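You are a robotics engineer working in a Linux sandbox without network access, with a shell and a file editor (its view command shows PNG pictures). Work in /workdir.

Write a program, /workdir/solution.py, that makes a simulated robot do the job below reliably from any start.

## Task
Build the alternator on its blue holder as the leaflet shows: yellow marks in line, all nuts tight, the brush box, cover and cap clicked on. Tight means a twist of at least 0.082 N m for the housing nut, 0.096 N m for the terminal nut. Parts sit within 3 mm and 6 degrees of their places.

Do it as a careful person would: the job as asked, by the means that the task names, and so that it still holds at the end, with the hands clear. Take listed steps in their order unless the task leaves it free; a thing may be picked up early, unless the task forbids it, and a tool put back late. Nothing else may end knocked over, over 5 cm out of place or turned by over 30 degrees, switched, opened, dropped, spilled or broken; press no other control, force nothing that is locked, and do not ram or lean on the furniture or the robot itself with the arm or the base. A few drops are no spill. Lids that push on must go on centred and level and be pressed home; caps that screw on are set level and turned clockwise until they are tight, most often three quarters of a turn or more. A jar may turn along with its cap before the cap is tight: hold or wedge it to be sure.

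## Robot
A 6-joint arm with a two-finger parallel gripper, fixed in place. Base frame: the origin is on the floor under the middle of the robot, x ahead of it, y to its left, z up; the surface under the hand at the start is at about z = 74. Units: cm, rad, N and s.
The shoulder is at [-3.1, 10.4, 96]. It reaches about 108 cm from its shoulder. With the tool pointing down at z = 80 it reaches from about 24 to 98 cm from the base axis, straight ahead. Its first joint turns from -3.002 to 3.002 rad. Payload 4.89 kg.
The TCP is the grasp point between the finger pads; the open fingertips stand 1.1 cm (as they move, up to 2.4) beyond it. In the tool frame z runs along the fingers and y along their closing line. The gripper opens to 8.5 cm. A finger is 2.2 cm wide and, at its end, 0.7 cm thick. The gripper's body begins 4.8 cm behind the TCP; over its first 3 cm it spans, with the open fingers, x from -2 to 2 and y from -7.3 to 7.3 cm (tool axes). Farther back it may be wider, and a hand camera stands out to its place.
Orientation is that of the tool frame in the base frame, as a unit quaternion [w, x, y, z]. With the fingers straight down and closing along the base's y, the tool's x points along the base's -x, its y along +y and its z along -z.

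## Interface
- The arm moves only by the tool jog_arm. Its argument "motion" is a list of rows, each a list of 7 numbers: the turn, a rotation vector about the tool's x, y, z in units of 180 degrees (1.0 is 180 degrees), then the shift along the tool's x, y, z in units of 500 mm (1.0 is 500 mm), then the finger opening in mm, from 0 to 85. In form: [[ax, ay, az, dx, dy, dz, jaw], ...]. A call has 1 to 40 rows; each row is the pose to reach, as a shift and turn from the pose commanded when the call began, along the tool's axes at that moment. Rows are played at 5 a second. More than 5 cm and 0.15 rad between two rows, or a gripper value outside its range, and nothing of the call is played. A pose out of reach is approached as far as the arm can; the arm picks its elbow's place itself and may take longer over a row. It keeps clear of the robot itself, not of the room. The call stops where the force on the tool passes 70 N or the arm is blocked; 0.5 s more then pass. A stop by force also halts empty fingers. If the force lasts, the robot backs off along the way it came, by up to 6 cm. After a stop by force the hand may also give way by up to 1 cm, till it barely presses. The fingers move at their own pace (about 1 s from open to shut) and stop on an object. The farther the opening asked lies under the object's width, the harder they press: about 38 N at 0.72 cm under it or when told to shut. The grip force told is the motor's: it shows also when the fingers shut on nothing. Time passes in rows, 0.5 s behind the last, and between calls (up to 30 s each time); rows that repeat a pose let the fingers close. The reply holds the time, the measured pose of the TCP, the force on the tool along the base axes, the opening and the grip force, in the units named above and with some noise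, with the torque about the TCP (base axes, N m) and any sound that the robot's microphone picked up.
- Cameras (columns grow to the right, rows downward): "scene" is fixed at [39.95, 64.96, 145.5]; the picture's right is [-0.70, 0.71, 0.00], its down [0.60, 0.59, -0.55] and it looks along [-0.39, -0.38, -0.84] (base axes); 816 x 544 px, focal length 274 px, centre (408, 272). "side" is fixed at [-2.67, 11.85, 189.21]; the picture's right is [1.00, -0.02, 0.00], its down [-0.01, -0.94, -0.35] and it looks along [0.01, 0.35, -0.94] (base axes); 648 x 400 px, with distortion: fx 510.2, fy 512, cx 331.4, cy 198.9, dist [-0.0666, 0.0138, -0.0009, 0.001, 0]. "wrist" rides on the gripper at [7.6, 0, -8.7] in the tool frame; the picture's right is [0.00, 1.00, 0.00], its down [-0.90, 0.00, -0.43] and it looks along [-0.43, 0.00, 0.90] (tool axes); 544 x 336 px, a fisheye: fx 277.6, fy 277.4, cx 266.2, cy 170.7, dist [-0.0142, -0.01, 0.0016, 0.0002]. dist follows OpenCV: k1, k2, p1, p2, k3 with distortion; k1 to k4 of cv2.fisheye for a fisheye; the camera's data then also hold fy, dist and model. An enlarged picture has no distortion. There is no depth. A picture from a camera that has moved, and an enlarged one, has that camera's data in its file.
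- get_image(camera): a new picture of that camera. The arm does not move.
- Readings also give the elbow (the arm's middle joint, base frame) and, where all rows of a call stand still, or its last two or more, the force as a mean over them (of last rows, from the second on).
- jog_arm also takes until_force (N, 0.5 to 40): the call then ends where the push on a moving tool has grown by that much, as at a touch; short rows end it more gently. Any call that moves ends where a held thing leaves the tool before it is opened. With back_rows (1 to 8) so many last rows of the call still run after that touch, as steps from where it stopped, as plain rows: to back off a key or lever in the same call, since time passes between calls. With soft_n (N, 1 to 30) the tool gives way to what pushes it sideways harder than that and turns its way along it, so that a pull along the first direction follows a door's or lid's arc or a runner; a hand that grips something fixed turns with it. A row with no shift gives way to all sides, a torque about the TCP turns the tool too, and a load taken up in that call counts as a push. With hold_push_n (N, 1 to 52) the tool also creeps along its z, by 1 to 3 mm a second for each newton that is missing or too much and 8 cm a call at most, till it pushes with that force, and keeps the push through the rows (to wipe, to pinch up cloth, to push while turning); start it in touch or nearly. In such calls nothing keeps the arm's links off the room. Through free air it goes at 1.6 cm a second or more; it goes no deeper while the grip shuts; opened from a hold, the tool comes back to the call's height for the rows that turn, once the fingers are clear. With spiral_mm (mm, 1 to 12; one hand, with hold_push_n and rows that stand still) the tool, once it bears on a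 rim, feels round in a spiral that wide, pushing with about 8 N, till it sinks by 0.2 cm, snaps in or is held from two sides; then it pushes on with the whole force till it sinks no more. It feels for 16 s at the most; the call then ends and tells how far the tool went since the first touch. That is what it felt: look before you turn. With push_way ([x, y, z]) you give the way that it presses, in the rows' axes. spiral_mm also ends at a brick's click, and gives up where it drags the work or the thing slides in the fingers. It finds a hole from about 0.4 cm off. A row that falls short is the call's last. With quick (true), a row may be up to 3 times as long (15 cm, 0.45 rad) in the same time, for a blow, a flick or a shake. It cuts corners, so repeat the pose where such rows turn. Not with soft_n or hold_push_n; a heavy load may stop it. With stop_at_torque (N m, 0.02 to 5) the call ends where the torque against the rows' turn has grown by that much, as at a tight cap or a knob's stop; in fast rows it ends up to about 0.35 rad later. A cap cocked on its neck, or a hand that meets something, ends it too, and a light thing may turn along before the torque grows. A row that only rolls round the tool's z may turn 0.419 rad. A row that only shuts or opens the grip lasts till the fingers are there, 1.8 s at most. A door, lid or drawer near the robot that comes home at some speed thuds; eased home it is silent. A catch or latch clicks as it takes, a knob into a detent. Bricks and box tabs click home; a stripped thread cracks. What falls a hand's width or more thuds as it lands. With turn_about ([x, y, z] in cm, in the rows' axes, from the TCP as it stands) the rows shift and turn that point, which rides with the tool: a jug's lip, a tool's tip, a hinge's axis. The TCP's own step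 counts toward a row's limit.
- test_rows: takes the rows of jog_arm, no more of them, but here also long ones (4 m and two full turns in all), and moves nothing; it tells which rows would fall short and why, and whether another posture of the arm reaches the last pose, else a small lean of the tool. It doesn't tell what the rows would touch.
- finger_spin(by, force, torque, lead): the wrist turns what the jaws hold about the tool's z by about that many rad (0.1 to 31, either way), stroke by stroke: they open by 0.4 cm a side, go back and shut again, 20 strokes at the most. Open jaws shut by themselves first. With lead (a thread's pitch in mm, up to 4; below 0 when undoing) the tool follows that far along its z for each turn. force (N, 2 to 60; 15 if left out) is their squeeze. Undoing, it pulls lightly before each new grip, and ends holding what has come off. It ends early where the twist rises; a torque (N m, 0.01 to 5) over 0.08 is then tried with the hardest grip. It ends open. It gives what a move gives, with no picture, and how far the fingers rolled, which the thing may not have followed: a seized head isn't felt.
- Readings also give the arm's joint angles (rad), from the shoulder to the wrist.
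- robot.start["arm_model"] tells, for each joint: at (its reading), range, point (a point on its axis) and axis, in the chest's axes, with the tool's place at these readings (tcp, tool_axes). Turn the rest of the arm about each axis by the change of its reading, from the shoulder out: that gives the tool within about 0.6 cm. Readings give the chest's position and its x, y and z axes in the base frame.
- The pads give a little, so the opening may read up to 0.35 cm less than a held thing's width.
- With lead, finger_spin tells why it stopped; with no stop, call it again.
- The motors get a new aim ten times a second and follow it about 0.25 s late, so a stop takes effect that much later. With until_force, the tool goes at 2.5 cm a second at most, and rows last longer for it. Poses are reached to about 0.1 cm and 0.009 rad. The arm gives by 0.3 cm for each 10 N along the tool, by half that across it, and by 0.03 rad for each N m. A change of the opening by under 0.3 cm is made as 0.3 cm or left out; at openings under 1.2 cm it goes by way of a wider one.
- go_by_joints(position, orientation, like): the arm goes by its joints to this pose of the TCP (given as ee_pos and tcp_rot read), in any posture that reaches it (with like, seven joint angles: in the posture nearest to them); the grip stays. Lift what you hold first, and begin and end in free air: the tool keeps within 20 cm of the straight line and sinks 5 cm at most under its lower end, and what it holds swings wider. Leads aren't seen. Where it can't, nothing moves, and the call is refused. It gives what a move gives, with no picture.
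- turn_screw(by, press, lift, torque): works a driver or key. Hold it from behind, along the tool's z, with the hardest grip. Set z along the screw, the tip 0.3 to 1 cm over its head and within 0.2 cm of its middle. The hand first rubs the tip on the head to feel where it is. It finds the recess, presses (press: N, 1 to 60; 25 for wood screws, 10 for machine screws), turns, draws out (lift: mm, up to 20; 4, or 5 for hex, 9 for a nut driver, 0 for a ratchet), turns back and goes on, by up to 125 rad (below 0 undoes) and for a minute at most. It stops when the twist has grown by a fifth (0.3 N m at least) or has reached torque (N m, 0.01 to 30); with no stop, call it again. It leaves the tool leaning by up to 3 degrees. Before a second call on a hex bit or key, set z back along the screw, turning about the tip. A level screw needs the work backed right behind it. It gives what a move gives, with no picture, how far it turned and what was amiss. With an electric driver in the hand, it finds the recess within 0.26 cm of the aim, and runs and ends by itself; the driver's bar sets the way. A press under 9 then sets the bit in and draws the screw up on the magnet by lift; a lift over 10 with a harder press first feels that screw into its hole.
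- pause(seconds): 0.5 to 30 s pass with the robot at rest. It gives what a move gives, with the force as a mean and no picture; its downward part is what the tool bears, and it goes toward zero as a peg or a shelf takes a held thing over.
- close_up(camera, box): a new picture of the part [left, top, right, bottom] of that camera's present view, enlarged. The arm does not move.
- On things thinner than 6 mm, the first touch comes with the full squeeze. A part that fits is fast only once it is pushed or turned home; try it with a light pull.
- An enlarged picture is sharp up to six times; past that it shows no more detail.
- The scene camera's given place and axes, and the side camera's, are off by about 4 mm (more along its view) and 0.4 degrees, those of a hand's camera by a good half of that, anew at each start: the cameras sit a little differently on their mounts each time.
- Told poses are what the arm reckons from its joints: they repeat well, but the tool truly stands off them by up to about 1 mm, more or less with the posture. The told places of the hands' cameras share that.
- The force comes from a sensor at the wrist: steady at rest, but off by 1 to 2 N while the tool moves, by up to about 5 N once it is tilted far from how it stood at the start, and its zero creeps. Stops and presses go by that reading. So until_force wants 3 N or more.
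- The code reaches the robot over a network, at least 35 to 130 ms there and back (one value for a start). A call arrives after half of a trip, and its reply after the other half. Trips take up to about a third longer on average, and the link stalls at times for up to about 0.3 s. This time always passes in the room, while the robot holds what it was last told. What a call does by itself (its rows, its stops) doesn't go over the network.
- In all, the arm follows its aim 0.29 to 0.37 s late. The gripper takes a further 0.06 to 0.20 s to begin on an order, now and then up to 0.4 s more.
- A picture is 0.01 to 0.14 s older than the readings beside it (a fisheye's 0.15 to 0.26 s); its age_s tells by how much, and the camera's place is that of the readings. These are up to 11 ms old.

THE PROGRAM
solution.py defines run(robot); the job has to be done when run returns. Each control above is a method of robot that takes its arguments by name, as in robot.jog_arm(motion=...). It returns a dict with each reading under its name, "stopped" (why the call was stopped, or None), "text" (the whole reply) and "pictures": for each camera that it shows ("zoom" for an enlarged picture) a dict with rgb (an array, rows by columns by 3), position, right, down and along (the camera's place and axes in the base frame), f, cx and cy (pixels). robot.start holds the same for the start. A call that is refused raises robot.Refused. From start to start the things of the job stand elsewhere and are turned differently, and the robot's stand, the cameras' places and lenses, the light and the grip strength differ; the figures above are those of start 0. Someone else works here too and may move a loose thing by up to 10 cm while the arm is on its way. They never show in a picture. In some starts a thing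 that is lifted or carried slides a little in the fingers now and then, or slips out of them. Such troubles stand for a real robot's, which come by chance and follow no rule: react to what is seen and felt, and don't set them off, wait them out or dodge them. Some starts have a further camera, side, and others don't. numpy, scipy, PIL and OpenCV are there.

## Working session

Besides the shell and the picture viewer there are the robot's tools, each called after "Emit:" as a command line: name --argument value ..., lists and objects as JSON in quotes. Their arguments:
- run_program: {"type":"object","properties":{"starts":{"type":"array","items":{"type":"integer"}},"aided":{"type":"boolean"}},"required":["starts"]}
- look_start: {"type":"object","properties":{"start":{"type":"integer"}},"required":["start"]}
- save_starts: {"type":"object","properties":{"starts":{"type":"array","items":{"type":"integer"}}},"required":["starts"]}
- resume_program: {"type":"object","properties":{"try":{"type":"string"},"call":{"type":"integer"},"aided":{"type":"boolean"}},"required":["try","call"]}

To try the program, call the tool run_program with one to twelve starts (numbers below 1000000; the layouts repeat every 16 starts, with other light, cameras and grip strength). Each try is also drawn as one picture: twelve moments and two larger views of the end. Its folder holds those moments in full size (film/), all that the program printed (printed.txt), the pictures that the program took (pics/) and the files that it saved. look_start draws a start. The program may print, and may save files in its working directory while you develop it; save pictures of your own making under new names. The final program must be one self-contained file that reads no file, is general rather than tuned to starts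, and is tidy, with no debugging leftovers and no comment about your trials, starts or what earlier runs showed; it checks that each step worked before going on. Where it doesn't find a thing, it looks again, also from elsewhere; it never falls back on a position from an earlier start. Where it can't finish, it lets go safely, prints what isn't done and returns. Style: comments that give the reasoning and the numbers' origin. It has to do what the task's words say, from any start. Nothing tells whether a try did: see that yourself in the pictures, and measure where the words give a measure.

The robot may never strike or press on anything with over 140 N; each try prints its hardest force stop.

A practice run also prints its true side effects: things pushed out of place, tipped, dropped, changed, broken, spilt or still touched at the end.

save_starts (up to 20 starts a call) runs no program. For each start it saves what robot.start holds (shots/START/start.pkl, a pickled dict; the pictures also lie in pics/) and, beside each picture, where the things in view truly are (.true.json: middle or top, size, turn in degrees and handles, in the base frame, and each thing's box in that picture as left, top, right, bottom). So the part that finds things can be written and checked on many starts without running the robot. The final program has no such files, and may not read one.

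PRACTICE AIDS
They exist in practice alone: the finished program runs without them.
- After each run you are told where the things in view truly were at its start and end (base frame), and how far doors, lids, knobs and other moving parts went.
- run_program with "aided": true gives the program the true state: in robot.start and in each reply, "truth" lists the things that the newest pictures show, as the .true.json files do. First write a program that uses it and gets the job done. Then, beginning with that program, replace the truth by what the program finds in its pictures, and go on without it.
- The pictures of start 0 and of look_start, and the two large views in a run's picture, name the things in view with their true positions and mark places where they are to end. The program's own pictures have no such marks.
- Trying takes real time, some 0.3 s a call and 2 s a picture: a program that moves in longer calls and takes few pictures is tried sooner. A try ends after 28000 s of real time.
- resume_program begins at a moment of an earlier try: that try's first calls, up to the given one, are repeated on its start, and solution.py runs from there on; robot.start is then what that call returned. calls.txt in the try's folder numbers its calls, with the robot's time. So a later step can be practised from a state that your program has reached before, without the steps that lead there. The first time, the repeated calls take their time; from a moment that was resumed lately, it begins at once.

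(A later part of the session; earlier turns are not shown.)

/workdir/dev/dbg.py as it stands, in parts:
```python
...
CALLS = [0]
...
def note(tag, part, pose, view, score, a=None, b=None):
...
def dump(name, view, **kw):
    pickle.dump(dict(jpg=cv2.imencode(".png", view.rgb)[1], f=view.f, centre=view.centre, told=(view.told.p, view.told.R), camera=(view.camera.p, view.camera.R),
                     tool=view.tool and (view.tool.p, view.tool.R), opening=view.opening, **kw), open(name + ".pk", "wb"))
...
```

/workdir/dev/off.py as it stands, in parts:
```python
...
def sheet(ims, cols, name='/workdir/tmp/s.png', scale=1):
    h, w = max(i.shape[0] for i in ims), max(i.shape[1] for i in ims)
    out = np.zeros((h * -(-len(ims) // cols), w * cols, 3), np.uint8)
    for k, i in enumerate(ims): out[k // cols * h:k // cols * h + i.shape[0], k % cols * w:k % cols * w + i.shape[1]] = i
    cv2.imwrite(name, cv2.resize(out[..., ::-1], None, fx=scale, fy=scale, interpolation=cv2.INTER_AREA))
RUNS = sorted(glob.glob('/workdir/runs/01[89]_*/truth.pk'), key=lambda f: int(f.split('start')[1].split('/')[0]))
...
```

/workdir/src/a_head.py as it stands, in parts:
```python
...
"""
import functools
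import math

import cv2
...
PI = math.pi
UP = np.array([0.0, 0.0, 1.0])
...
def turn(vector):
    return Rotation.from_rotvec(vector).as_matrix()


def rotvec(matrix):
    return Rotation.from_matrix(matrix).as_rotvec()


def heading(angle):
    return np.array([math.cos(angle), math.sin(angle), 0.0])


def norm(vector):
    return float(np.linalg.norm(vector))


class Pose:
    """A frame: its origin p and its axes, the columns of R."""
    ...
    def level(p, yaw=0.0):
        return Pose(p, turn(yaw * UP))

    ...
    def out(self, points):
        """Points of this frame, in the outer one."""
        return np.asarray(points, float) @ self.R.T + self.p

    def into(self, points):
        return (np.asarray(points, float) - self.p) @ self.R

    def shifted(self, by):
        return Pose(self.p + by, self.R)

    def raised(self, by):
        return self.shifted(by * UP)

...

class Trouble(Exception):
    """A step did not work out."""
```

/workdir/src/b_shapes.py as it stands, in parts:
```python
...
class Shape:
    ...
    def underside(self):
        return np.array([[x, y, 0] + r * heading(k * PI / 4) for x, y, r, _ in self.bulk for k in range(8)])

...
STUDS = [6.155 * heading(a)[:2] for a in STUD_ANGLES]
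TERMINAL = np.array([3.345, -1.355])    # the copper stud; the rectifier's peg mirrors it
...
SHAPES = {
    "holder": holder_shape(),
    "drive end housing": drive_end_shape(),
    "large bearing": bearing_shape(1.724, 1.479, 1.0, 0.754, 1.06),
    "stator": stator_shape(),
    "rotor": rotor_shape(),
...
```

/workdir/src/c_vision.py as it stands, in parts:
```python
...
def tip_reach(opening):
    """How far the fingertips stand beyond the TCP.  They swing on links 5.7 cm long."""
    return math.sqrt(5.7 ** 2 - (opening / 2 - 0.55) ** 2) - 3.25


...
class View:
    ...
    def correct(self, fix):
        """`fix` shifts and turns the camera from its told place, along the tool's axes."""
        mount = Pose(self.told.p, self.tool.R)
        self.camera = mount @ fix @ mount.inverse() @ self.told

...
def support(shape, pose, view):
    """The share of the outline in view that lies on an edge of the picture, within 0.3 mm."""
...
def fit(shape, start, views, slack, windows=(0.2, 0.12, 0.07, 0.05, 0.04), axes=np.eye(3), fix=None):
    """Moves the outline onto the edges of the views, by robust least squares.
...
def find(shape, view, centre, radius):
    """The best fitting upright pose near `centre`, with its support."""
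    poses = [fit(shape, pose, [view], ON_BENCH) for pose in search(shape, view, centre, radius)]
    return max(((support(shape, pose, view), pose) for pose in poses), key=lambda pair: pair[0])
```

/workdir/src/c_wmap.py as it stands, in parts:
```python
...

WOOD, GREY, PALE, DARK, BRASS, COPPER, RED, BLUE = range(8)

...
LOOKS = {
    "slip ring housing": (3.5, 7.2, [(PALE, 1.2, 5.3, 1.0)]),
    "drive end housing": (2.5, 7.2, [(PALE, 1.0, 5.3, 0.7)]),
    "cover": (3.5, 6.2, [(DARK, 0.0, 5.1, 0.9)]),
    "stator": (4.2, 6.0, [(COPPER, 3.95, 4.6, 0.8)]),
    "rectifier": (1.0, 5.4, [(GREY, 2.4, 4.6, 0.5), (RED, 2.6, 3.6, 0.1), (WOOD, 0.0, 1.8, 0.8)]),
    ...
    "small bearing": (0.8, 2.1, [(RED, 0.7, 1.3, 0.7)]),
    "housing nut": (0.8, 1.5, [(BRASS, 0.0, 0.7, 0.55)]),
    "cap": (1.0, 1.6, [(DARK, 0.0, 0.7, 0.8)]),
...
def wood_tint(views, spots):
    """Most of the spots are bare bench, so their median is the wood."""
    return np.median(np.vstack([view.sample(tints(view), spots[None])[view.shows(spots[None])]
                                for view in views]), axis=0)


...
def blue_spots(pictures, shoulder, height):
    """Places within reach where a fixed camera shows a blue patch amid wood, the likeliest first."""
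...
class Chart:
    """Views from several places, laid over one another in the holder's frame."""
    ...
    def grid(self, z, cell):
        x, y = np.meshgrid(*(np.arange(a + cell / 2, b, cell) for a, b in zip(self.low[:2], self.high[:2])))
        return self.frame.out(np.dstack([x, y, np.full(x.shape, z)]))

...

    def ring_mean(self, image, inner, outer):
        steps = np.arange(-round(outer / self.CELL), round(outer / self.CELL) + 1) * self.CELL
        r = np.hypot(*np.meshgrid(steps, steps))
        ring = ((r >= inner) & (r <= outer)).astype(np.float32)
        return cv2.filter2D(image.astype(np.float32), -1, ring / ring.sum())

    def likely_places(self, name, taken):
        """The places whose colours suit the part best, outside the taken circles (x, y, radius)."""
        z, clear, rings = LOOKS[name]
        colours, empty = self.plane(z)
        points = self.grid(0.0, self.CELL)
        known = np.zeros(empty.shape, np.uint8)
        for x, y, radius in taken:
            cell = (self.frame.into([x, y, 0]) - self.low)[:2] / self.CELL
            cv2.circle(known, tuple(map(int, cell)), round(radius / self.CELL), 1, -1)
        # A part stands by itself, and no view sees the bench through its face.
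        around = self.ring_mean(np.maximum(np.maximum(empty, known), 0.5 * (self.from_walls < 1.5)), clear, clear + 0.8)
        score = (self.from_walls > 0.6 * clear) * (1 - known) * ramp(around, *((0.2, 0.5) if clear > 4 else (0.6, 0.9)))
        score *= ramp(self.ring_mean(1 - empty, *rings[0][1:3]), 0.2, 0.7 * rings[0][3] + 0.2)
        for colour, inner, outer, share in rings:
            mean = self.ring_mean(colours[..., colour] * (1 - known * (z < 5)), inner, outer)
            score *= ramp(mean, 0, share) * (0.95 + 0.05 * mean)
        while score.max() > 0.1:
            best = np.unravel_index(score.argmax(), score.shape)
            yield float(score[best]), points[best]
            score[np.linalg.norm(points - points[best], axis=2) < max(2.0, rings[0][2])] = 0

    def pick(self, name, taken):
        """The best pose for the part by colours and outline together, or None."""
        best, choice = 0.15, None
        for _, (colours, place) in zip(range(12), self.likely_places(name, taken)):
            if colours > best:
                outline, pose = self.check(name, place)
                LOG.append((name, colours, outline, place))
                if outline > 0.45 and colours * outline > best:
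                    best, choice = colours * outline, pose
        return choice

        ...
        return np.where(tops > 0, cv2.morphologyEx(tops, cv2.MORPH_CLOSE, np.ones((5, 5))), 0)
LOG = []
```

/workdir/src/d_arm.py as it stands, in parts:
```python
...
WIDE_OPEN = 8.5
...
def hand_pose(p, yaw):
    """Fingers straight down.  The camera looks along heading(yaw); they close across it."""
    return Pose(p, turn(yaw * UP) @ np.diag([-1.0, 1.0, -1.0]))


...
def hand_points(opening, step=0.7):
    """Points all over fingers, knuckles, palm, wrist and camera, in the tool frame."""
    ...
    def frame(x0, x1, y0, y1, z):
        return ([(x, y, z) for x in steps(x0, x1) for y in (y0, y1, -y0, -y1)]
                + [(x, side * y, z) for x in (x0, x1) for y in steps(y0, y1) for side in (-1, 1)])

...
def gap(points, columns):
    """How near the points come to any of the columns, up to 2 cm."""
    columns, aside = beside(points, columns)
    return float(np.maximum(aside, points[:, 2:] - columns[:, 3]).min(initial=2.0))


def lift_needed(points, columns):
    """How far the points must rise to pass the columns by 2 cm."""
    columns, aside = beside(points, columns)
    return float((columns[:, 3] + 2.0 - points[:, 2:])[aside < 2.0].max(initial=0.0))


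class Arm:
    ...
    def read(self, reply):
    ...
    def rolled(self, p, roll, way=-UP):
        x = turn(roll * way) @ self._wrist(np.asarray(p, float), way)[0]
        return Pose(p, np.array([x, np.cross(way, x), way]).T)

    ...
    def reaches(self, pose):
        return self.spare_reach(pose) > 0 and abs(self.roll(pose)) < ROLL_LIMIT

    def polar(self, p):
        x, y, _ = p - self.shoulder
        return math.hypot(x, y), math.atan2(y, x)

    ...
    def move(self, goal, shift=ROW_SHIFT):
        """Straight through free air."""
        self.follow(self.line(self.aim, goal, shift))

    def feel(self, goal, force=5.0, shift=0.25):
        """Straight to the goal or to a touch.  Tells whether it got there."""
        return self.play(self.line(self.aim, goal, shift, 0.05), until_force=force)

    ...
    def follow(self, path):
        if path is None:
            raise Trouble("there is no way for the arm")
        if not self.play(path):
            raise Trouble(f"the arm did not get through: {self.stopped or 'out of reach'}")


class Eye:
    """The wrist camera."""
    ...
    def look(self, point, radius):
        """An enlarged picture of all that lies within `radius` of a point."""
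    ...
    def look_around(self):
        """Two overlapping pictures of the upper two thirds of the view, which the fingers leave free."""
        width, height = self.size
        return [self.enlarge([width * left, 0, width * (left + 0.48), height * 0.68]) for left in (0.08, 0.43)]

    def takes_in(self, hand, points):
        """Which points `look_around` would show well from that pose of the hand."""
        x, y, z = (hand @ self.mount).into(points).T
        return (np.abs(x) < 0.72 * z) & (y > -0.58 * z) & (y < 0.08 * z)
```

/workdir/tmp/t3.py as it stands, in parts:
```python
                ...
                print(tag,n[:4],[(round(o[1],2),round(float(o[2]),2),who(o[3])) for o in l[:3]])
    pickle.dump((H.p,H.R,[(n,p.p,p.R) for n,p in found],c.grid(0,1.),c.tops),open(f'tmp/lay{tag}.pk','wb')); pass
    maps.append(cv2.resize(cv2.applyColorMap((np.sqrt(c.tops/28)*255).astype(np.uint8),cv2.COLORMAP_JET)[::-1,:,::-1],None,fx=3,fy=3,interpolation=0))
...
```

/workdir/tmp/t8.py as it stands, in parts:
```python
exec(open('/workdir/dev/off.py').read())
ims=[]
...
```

View /workdir/tmp/s.png

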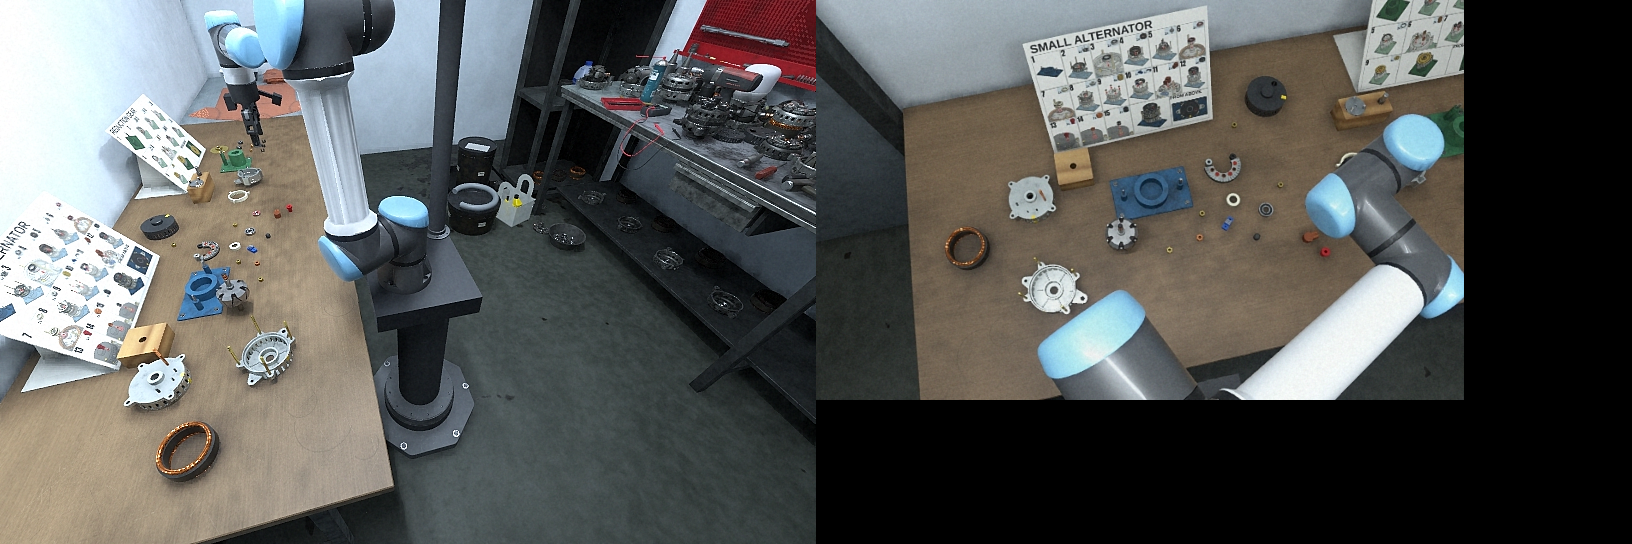

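```bash
cd /workdir && python3 - <<'EOF'
s=open('src/c_wmap.py').read()
s=s.replace("LOG = []\n","")
s=s.replace("                LOG.append((name, colours, outline, place))\n","                LOG.append((name, colours, outline, place))  #D\n")
s=s.replace("WOOD, GREY, PALE,","LOG = []  #D\nWOOD, GREY, PALE,",1)
s=s.replace('''        known = np.zeros(empty.shape, np.uint8)
        for x, y, radius in taken:
            cell = (self.frame.into([x, y, 0]) - self.low)[:2] / self.CELL
            cv2.circle(known, tuple(map(int, cell)), round(radius / self.CELL), 1, -1)
''','''        known = self.inside(taken, self.CELL)
''')
s=s.replace('''    def ring_mean(self''','''    def inside(self, circles, cell):
        """The cells of the grid that lie in any of the circles (x, y, radius)."""
        mask = np.zeros(self.grid(0.0, cell).shape[:2], np.uint8)
        for x, y, radius in circles:
            middle = (self.frame.into([x, y, self.frame.p[2]]) - self.low)[:2] / cell - 0.5
            cv2.circle(mask, [int(v) for v in 16 * middle], int(16 * radius / cell), 1, -1, shift=4)
        return mask

    def ring_mean(self''')
s+='''
    def obstacles(self, known):
        """Columns for all that stands outside the known circles.  Mere fringes of those are dropped."""
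        rest = (self.tops > 0) * (1 - self.inside(known, 1.0))
        rest = (rest > 0) & (cv2.dilate(cv2.erode(rest, np.ones((2, 2))), np.ones((3, 3))) > 0)
        feet = self.grid(0.0, 1.0)[rest]
        return np.c_[feet[:, :2], np.full(len(feet), 0.7), feet[:, 2] + self.tops[rest]]
'''
open('src/c_wmap.py','w').write(s)
EOF
cat > src/e_part.py <<'EOF'
# ------------------------------------------------------------------------------------------
# The parts: where the fingers take them and where they belong
# ------------------------------------------------------------------------------------------

def every(step, first=0.0):
    return first + np.arange(round(2 * PI / step)) * step


class Grip:
    """Where the fingers take a part: its width there, their tips' height, and the hand's yaws."""

    def __init__(self, width, tips, yaws=(0.0,), at=(0, 0), spare=1.2):
        self.width, self.tips, self.yaws, self.at, self.spare = width, tips, yaws, at, spare

    def hand(self, yaw, lean=0.0):
        """The hand in the part's frame.  It leans about the closing line, so the pads stay flat on the part."""
        tips = hand_pose((*self.at, self.tips + 0.4 * abs(math.sin(lean))), yaw) @ Pose(R=turn([0, lean, 0]))
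        # When leaning, the tips' low corner comes 0.4 cm from the part's middle, or it would miss a flat part.
        return tips @ Pose((0.7 * np.sign(lean), 0, -tip_reach(self.width)))


TERMINAL_WAY = math.atan2(TERMINAL[1], TERMINAL[0])
SQUARE = every(PI / 2)                      # between the four studs
PAST_TERMINAL = every(PI, TERMINAL_WAY)     # the hand's narrow side towards the terminal stud

# The first grip is the one to build with; the others serve to fetch a part from an awkward place.
GRIPS = {
    "drive end housing": [Grip(4.5, 0.65, SQUARE, spare=1.0), Grip(0.56, 7.0, every(PI / 6), STUDS[0]),
                          Grip(0.56, 7.0, every(PI / 6), STUDS[2])],
    "large bearing": [Grip(3.5, 0.45)],
    "stator": [Grip(1.25, 1.9, every(PI), (0, 4.36), spare=1.4)],        # too wide to span: its wall
    "rotor": [Grip(1.2, 9.9, spare=2.0)],
    "small bearing": [Grip(2.8, 0.2)],
    "sleeve": [Grip(3.3, 0.2)],
    "slip ring housing": [Grip(2.9, 3.7, PAST_TERMINAL), Grip(0.57, 6.5, every(PI / 12), TERMINAL, spare=1.6)],
    "housing nut": [Grip(1.19, 0.25, [PI / 2], spare=1.0)],
    "regulator": [Grip(1.39, 0.25)],
    "rectifier": [Grip(1.68, 1.2, every(PI / 6), TERMINAL)],
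    "brush box": [Grip(3.7, 1.0, every(PI), (0, -0.71)), Grip(2.28, 0.4, every(PI, PI / 2), (0, 0.15))],
    "cover": [Grip(3.37, 3.55, PAST_TERMINAL), Grip(3.37, 3.55, every(PI / 12))],
    "bush": [Grip(2.08, 1.65)],
    "terminal nut": [Grip(1.41, 0.2, [PI / 2], spare=1.0)],
    "cap": [Grip(1.49, 0.4)],
}


class Part:
    def __init__(self, name, pose=None):
        self.name, self.pose = name, pose
        self.shape = SHAPES[name]
        self.built = False
        points = self.shape.points
        self.middle = (points.min(0) + points.max(0)) / 2
        self.size = float(np.linalg.norm(points - self.middle, axis=1).max())
        self.height = max(top for *_, top in self.shape.bulk)

    def columns(self):
        return self.shape.columns(self.pose)

    def footprint(self, margin):
        """Circles round it.  The taller it is, the farther its image spreads in slanting views."""
        columns = self.columns()
        return np.c_[columns[:, :2], columns[:, 2] + margin + 0.15 * np.minimum(columns[:, 3] - self.pose.p[2], 5)]

    def alike(self):
        """All the poses in which it stands just the same."""
        return [self.pose @ Pose.level((0, 0, 0), a) for a in every(self.shape.period or PI / 12)]


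EOF
cat > src/f_scout.py <<'EOF'
# ------------------------------------------------------------------------------------------
# Scouting: the holder, the camera's true place, the parts and all else on the bench
# ------------------------------------------------------------------------------------------

SURVEY_HEIGHT = 34.0    # clear of the leaflet, which is 26 cm tall
LEAFLET_SAFE = 28.0


class Scout:
    """Arm and eye, with what they know of the bench."""

    def __init__(self, robot):
        self.robot = robot
        self.arm = Arm(robot)
        self.eye = Eye(robot, self.arm)
        self.bench = 74.0
        self.holder = Part("holder")
        self.parts = [Part(name) for name in LOOKS for _ in range(4 if name == "housing nut" else 1)]
        # Columns for all that is no part of this job.  Until it is charted, it may be anywhere.
        self.others = np.array([[0.0, 0.0, 200.0, self.bench + LEAFLET_SAFE]])
        self.spots = self.wood = None
        self.held = self.in_hand = None     # the part in the fingers, and its pose in the tool frame

    def standing(self, but=None):
        return [part for part in [self.holder] + self.parts if part.pose and part not in (but, self.held)]

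    def columns(self, but=None):
        return np.vstack([self.others] + [part.columns() for part in self.standing(but)])

    def plan(self, goal, then=()):
        columns = self.columns()
        if norm((goal.p - self.arm.aim.p)[:2]) > 15:
            # Someone may have moved a loose part by 10 cm: long ways keep that far from the tall ones.
            columns = np.vstack([columns] + [[*part.pose.p[:2], part.size + 10, part.pose.p[2] + part.height]
                                             for part in self.standing() if part.height > 8 and not part.built])
        load = self.in_hand.out(self.held.shape.underside()) if self.held else np.zeros((0, 3))
        return self.arm.plan(goal, columns, load, then)

    def go(self, goal):
        self.arm.follow(self.plan(goal))

    def go_to_any(self, goals):
        """To the first of the goals that the arm has a way to.  Tells whether there was one."""
        for goal in goals:
            path = self.arm.reaches(goal) and self.plan(goal)
            if path:
                self.arm.follow(path)
                return True
        return False

    def clear_of_all(self, hand):
        return hand.raised(lift_needed(hand.out(hand_points(WIDE_OPEN, 1.5)), self.columns()))

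    def find_holder(self):
        arm, pictures = self.arm, self.robot.start["pictures"]
        for swing in (0.7, -1.4, 0.7):
            for spot in itertools.islice(blue_spots(pictures, arm.shoulder, self.bench), 3):
                hand = arm.rolled(spot + SURVEY_HEIGHT * UP, 1.3)
                if self.go_to_any([hand.shifted(4 * hand.R[:, 0])]):
                    view = self.eye.look(spot, 19)
                    score, pose = find(self.holder.shape, view, spot, 8.0)
                    note("holder", self.holder, pose, view, score)  #D
                    if score > 0.6:
                        self.holder.pose = pose
                        return
            # The arm itself may have hidden it from the fixed cameras.
            self.go_to_any([self.lookout(55, arm.polar(arm.tool.p)[1] + swing, 0.0)])
            pictures = {name: self.robot.get_image(camera=name)["pictures"][name] for name in pictures}
        raise Trouble("the blue holder was not found")

    def lookout(self, radius, bearing, roll):
        foot = (self.arm.shoulder + radius * heading(bearing)) * [1, 1, 0]
        return self.arm.rolled(foot + (self.bench + SURVEY_HEIGHT) * UP, roll)

    def look_over(self, spots, roll):
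        """Views of all those spots of the bench, from as few places as will do."""
        arm = self.arm
        middle = arm.polar(spots.mean(0))[1]
        hands = [self.lookout(r, middle + a, roll) for r in (49, 58, 67, 76) for a in np.arange(-1.0, 1.01, 0.1)]
        sees = np.array([self.eye.takes_in(hand, spots) for hand in hands])
        chosen, todo = [], sees.any(0)
        while todo.sum() > 0.015 * len(spots):
            # Spots that few places show come first, or they would each need one of their own.
            best = np.argmax((sees[:, todo] / sees[:, todo].sum(0)).sum(1))
            chosen.append(hands[best])
            todo &= ~sees[best]
        chosen.sort(key=lambda hand: arm.polar(hand.p)[1])
        if chosen and norm(chosen[0].p - arm.tool.p) > norm(chosen[-1].p - arm.tool.p):
            chosen.reverse()
        arm.jaw, views = WIDE_OPEN, []
        for hand in chosen:
            r, bearing = arm.polar(hand.p)
            if self.go_to_any([hand, self.lookout(r + 8, bearing, roll)]):
                views += self.eye.look_around()
        for k, view in enumerate(views): dump(f"s{CALLS[0]:04d}_{k:02d}", view)  #D
        if not views:
            raise Trouble("the bench could not be looked over")
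        return views

    def taken(self, but=None):
        """Circles in which no missing part need be looked for."""
        # The rotor's body stands high enough for a small part to lie beneath it.
        return np.vstack([[[*self.holder.pose.out([x, 0, 0])[:2], 5.4] for x in (-4, 0, 4)]]
                         + [[[*part.pose.p[:2], 1.5]] if part.name == "rotor" else part.footprint(0.35)
                            for part in self.standing(but)])

    def read_bench(self, views):
        chart = Chart(views, self.holder.pose, self.spots, self.wood)
        for part in self.parts:
            part.pose = None
        for part in self.parts:
            part.pose = chart.pick(part.name, self.taken())
        known = np.vstack([self.taken()] + [part.footprint(1.2) for part in self.standing()])
        others = chart.obstacles(known)
        # Beyond the bench's front edge no wood shows either, but nothing stands there.
        self.others = others[np.linalg.norm(others[:, :2] - self.arm.shoulder[:2], axis=1) > 24]
        say("missing", [part.name for part in self.parts if not part.pose])  #D

    def survey(self):
        self.find_holder()
        # The kit is laid out within an arm's length of its holder.
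        spots = self.holder.pose.out([(x, y, 0) for x in range(-45, 46, 3) for y in range(-28, 31, 3)])
        self.spots = spots[[24 < self.arm.polar(spot)[0] < 104 for spot in spots]]
        views = self.look_over(self.spots, 1.3)
        self.wood = wood_tint(views, self.spots)
        self.read_bench(views)
        self.calibrate()
        for view in views:
            view.correct(self.eye.fix)
        self.read_bench(views)

    def search_for(self, part):
        """Looks for a part that is not where it was: first nearby, from two sides, then everywhere."""
        areas = [self.spots]
        if part.pose:
            steps = np.arange(-12.0, 12.1, 3.0)
            last = part.pose.p * [1, 1, 0] + self.bench * UP
            areas.insert(0, last + [(x, y, 0) for x in steps for y in steps if math.hypot(x, y) < 13.5])
        for spots in areas:
            views = []
            for roll in (-1.3, 1.3):
                views += self.look_over(spots, roll)
                pose = Chart(views, self.holder.pose, spots, self.wood).pick(part.name, self.taken(but=part))
                say("search", part.name, pose and pose.p)  #D
                if pose:
                    part.pose = pose
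                    return
        raise GiveUp(f"the {part.name} was not found")

    def calibrate(self):
        """Finds the holder's exact pose, and how the camera really sits on the hand."""
        arm, holder = self.arm, self.holder
        views = []
        # Opposite rolls tell the camera's offset, two heights its aim, two distances its roll.
        for roll, height, back in ((2.35, 12, 0), (0.8, 24, -4), (-0.8, 12, 4), (-2.35, 24, 2)):
            hand = arm.rolled(holder.pose.p + height * UP, roll)
            self.go(self.clear_of_all(hand.shifted(hand.R[:, 0] * (back - 4))))
            arm.rest()
            views.append(self.eye.look(holder.pose.p + 3 * UP, 9.0))
        # Pictures do not tell the camera's height over the fingertips; a touch on the ring does.
        arm.jaw = 0.0
        around = np.vstack([self.columns(but=holder), holder.columns()[holder.columns()[:, 3] > self.bench + 3.7]])
        spots = [holder.pose @ hand_pose(3.48 * heading(a) + (3.52 + tip_reach(0)) * UP, yaw)
                 for a in every(PI / 4) for yaw in every(PI / 4)]
        spot = max(filter(arm.reaches, spots), key=lambda spot: gap(spot.out(hand_points(0.0)), around)
                   - 0.1 * abs(arm.roll(spot) - arm.roll(arm.tool)))
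        self.go(spot.raised(2.0))
        if arm.feel(spot.raised(-1.0), 4.0, 0.15):
            raise GiveUp("the holder's ring was not felt")
        self.bench = holder.pose.p[2] + arm.tool.p[2] - spot.p[2]
        arm.move(spot.raised(4.0))
        # Only its two unlike pins tell the holder's ends apart, so both ways round are tried.
        fits = []
        for flip in (0.0, PI):
            pose, fix = Pose.level([*holder.pose.p[:2], self.bench], holder.pose.yaw + flip), Pose()
            for view in views:
                view.correct(fix)
            for windows in ((0.8, 0.5, 0.3, 0.2, 0.12), (0.1, 0.07, 0.05, 0.04)):
                pose, fix = fit(holder.shape, pose, views, (1, 1, 0.01, 0.003, 0.003, 0.1), windows, fix=fix)
            fits.append((np.mean([support(holder.shape, pose, view) for view in views]), pose, fix))
        score, holder.pose, self.eye.fix = max(fits, key=lambda entry: entry[0])
        say("calibrated", [round(entry[0], 3) for entry in fits], holder.pose.p, holder.pose.yaw, self.eye.fix.p, rotvec(self.eye.fix.R))  #D
        if score < 0.5:
            raise GiveUp("the holder could not be measured")


EOF
python3 - <<'EOF'
s=open('/workdir/src/a_head.py').read()
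s=s.replace('import functools\n','import functools\nimport itertools\n')
s=s.replace('''class Trouble(Exception):
    """A step did not work out."""
''','''class Trouble(Exception):
    """A step did not work out, but may be tried again."""


class GiveUp(Exception):
    """The job cannot go on."""
''')
open('/workdir/src/a_head.py','w').write(s)
EOF
git init -q . 2>/dev/null; mv src/e_hand.py old/
cat > tmp/t9.py <<'EOF'
exec(open('/workdir/dev/off.py').read())
def say(*a): print(*a)
class FakeArm(Arm):
    def __init__(s): s.shoulder=np.array([6.,0,96]); s.jaw=s.opening=8.5
maps=[]
for f in RUNS:
    H,vs,things=survey(f); tag=f.split("start")[1].split("/")[0]
    w=Scout.__new__(Scout); w.arm=FakeArm(); w.holder=Part('holder',H); w.held=None; w.bench=74.
    w.parts=[Part(name) for name in LOOKS for _ in range(4 if name == "housing nut" else 1)]
    spots = H.out([(x, y, 0) for x in range(-45, 46, 3) for y in range(-28, 31, 3)])
    w.spots = spots[[24 < w.arm.polar(spot)[0] < 104 for spot in spots]]; w.wood=wood_tint(vs,w.spots)
    w.read_bench(vs)
    pickle.dump((H.p,H.R,[(p.name,p.pose.p,p.pose.R) for p in w.parts if p.pose],w.others),open(f'tmp/lay{tag}.pk','wb'))
    im=np.zeros((340,480,3),np.uint8); px=lambda p:(int(240+4*H.into([*p[:2],74])[0]),int(175-4*H.into([*p[:2],74])[1]))
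    for c in w.others: cv2.circle(im,px(c),3,[int(v) for v in cv2.applyColorMap(np.uint8([[np.sqrt((c[3]-74)/28.5)*255]]),cv2.COLORMAP_JET)[0,0,::-1]],-1)
    for p in w.standing():
        for c in p.columns(): cv2.circle(im,px(c),int(4*c[2]),(255,255,255),1)
    cv2.circle(im,px(w.arm.shoulder),4*24,(90,90,90));cv2.circle(im,px(w.arm.shoulder),4*90,(90,90,90)); cv2.putText(im,tag,(5,330),0,.6,(255,255,255)); maps.append(im)
sheet(maps,4)
EOF
time python3 tmp/t9.py 2>&1 | tr '\n' ' '
```

```text
missing [] missing [] missing [] missing [] missing [] missing [] missing [] missing [] missing [] missing [] missing [] missing [] missing [] missing [] missing [] 
real	3m2.189s
user	3m3.102s
sys	0m2.563s
```

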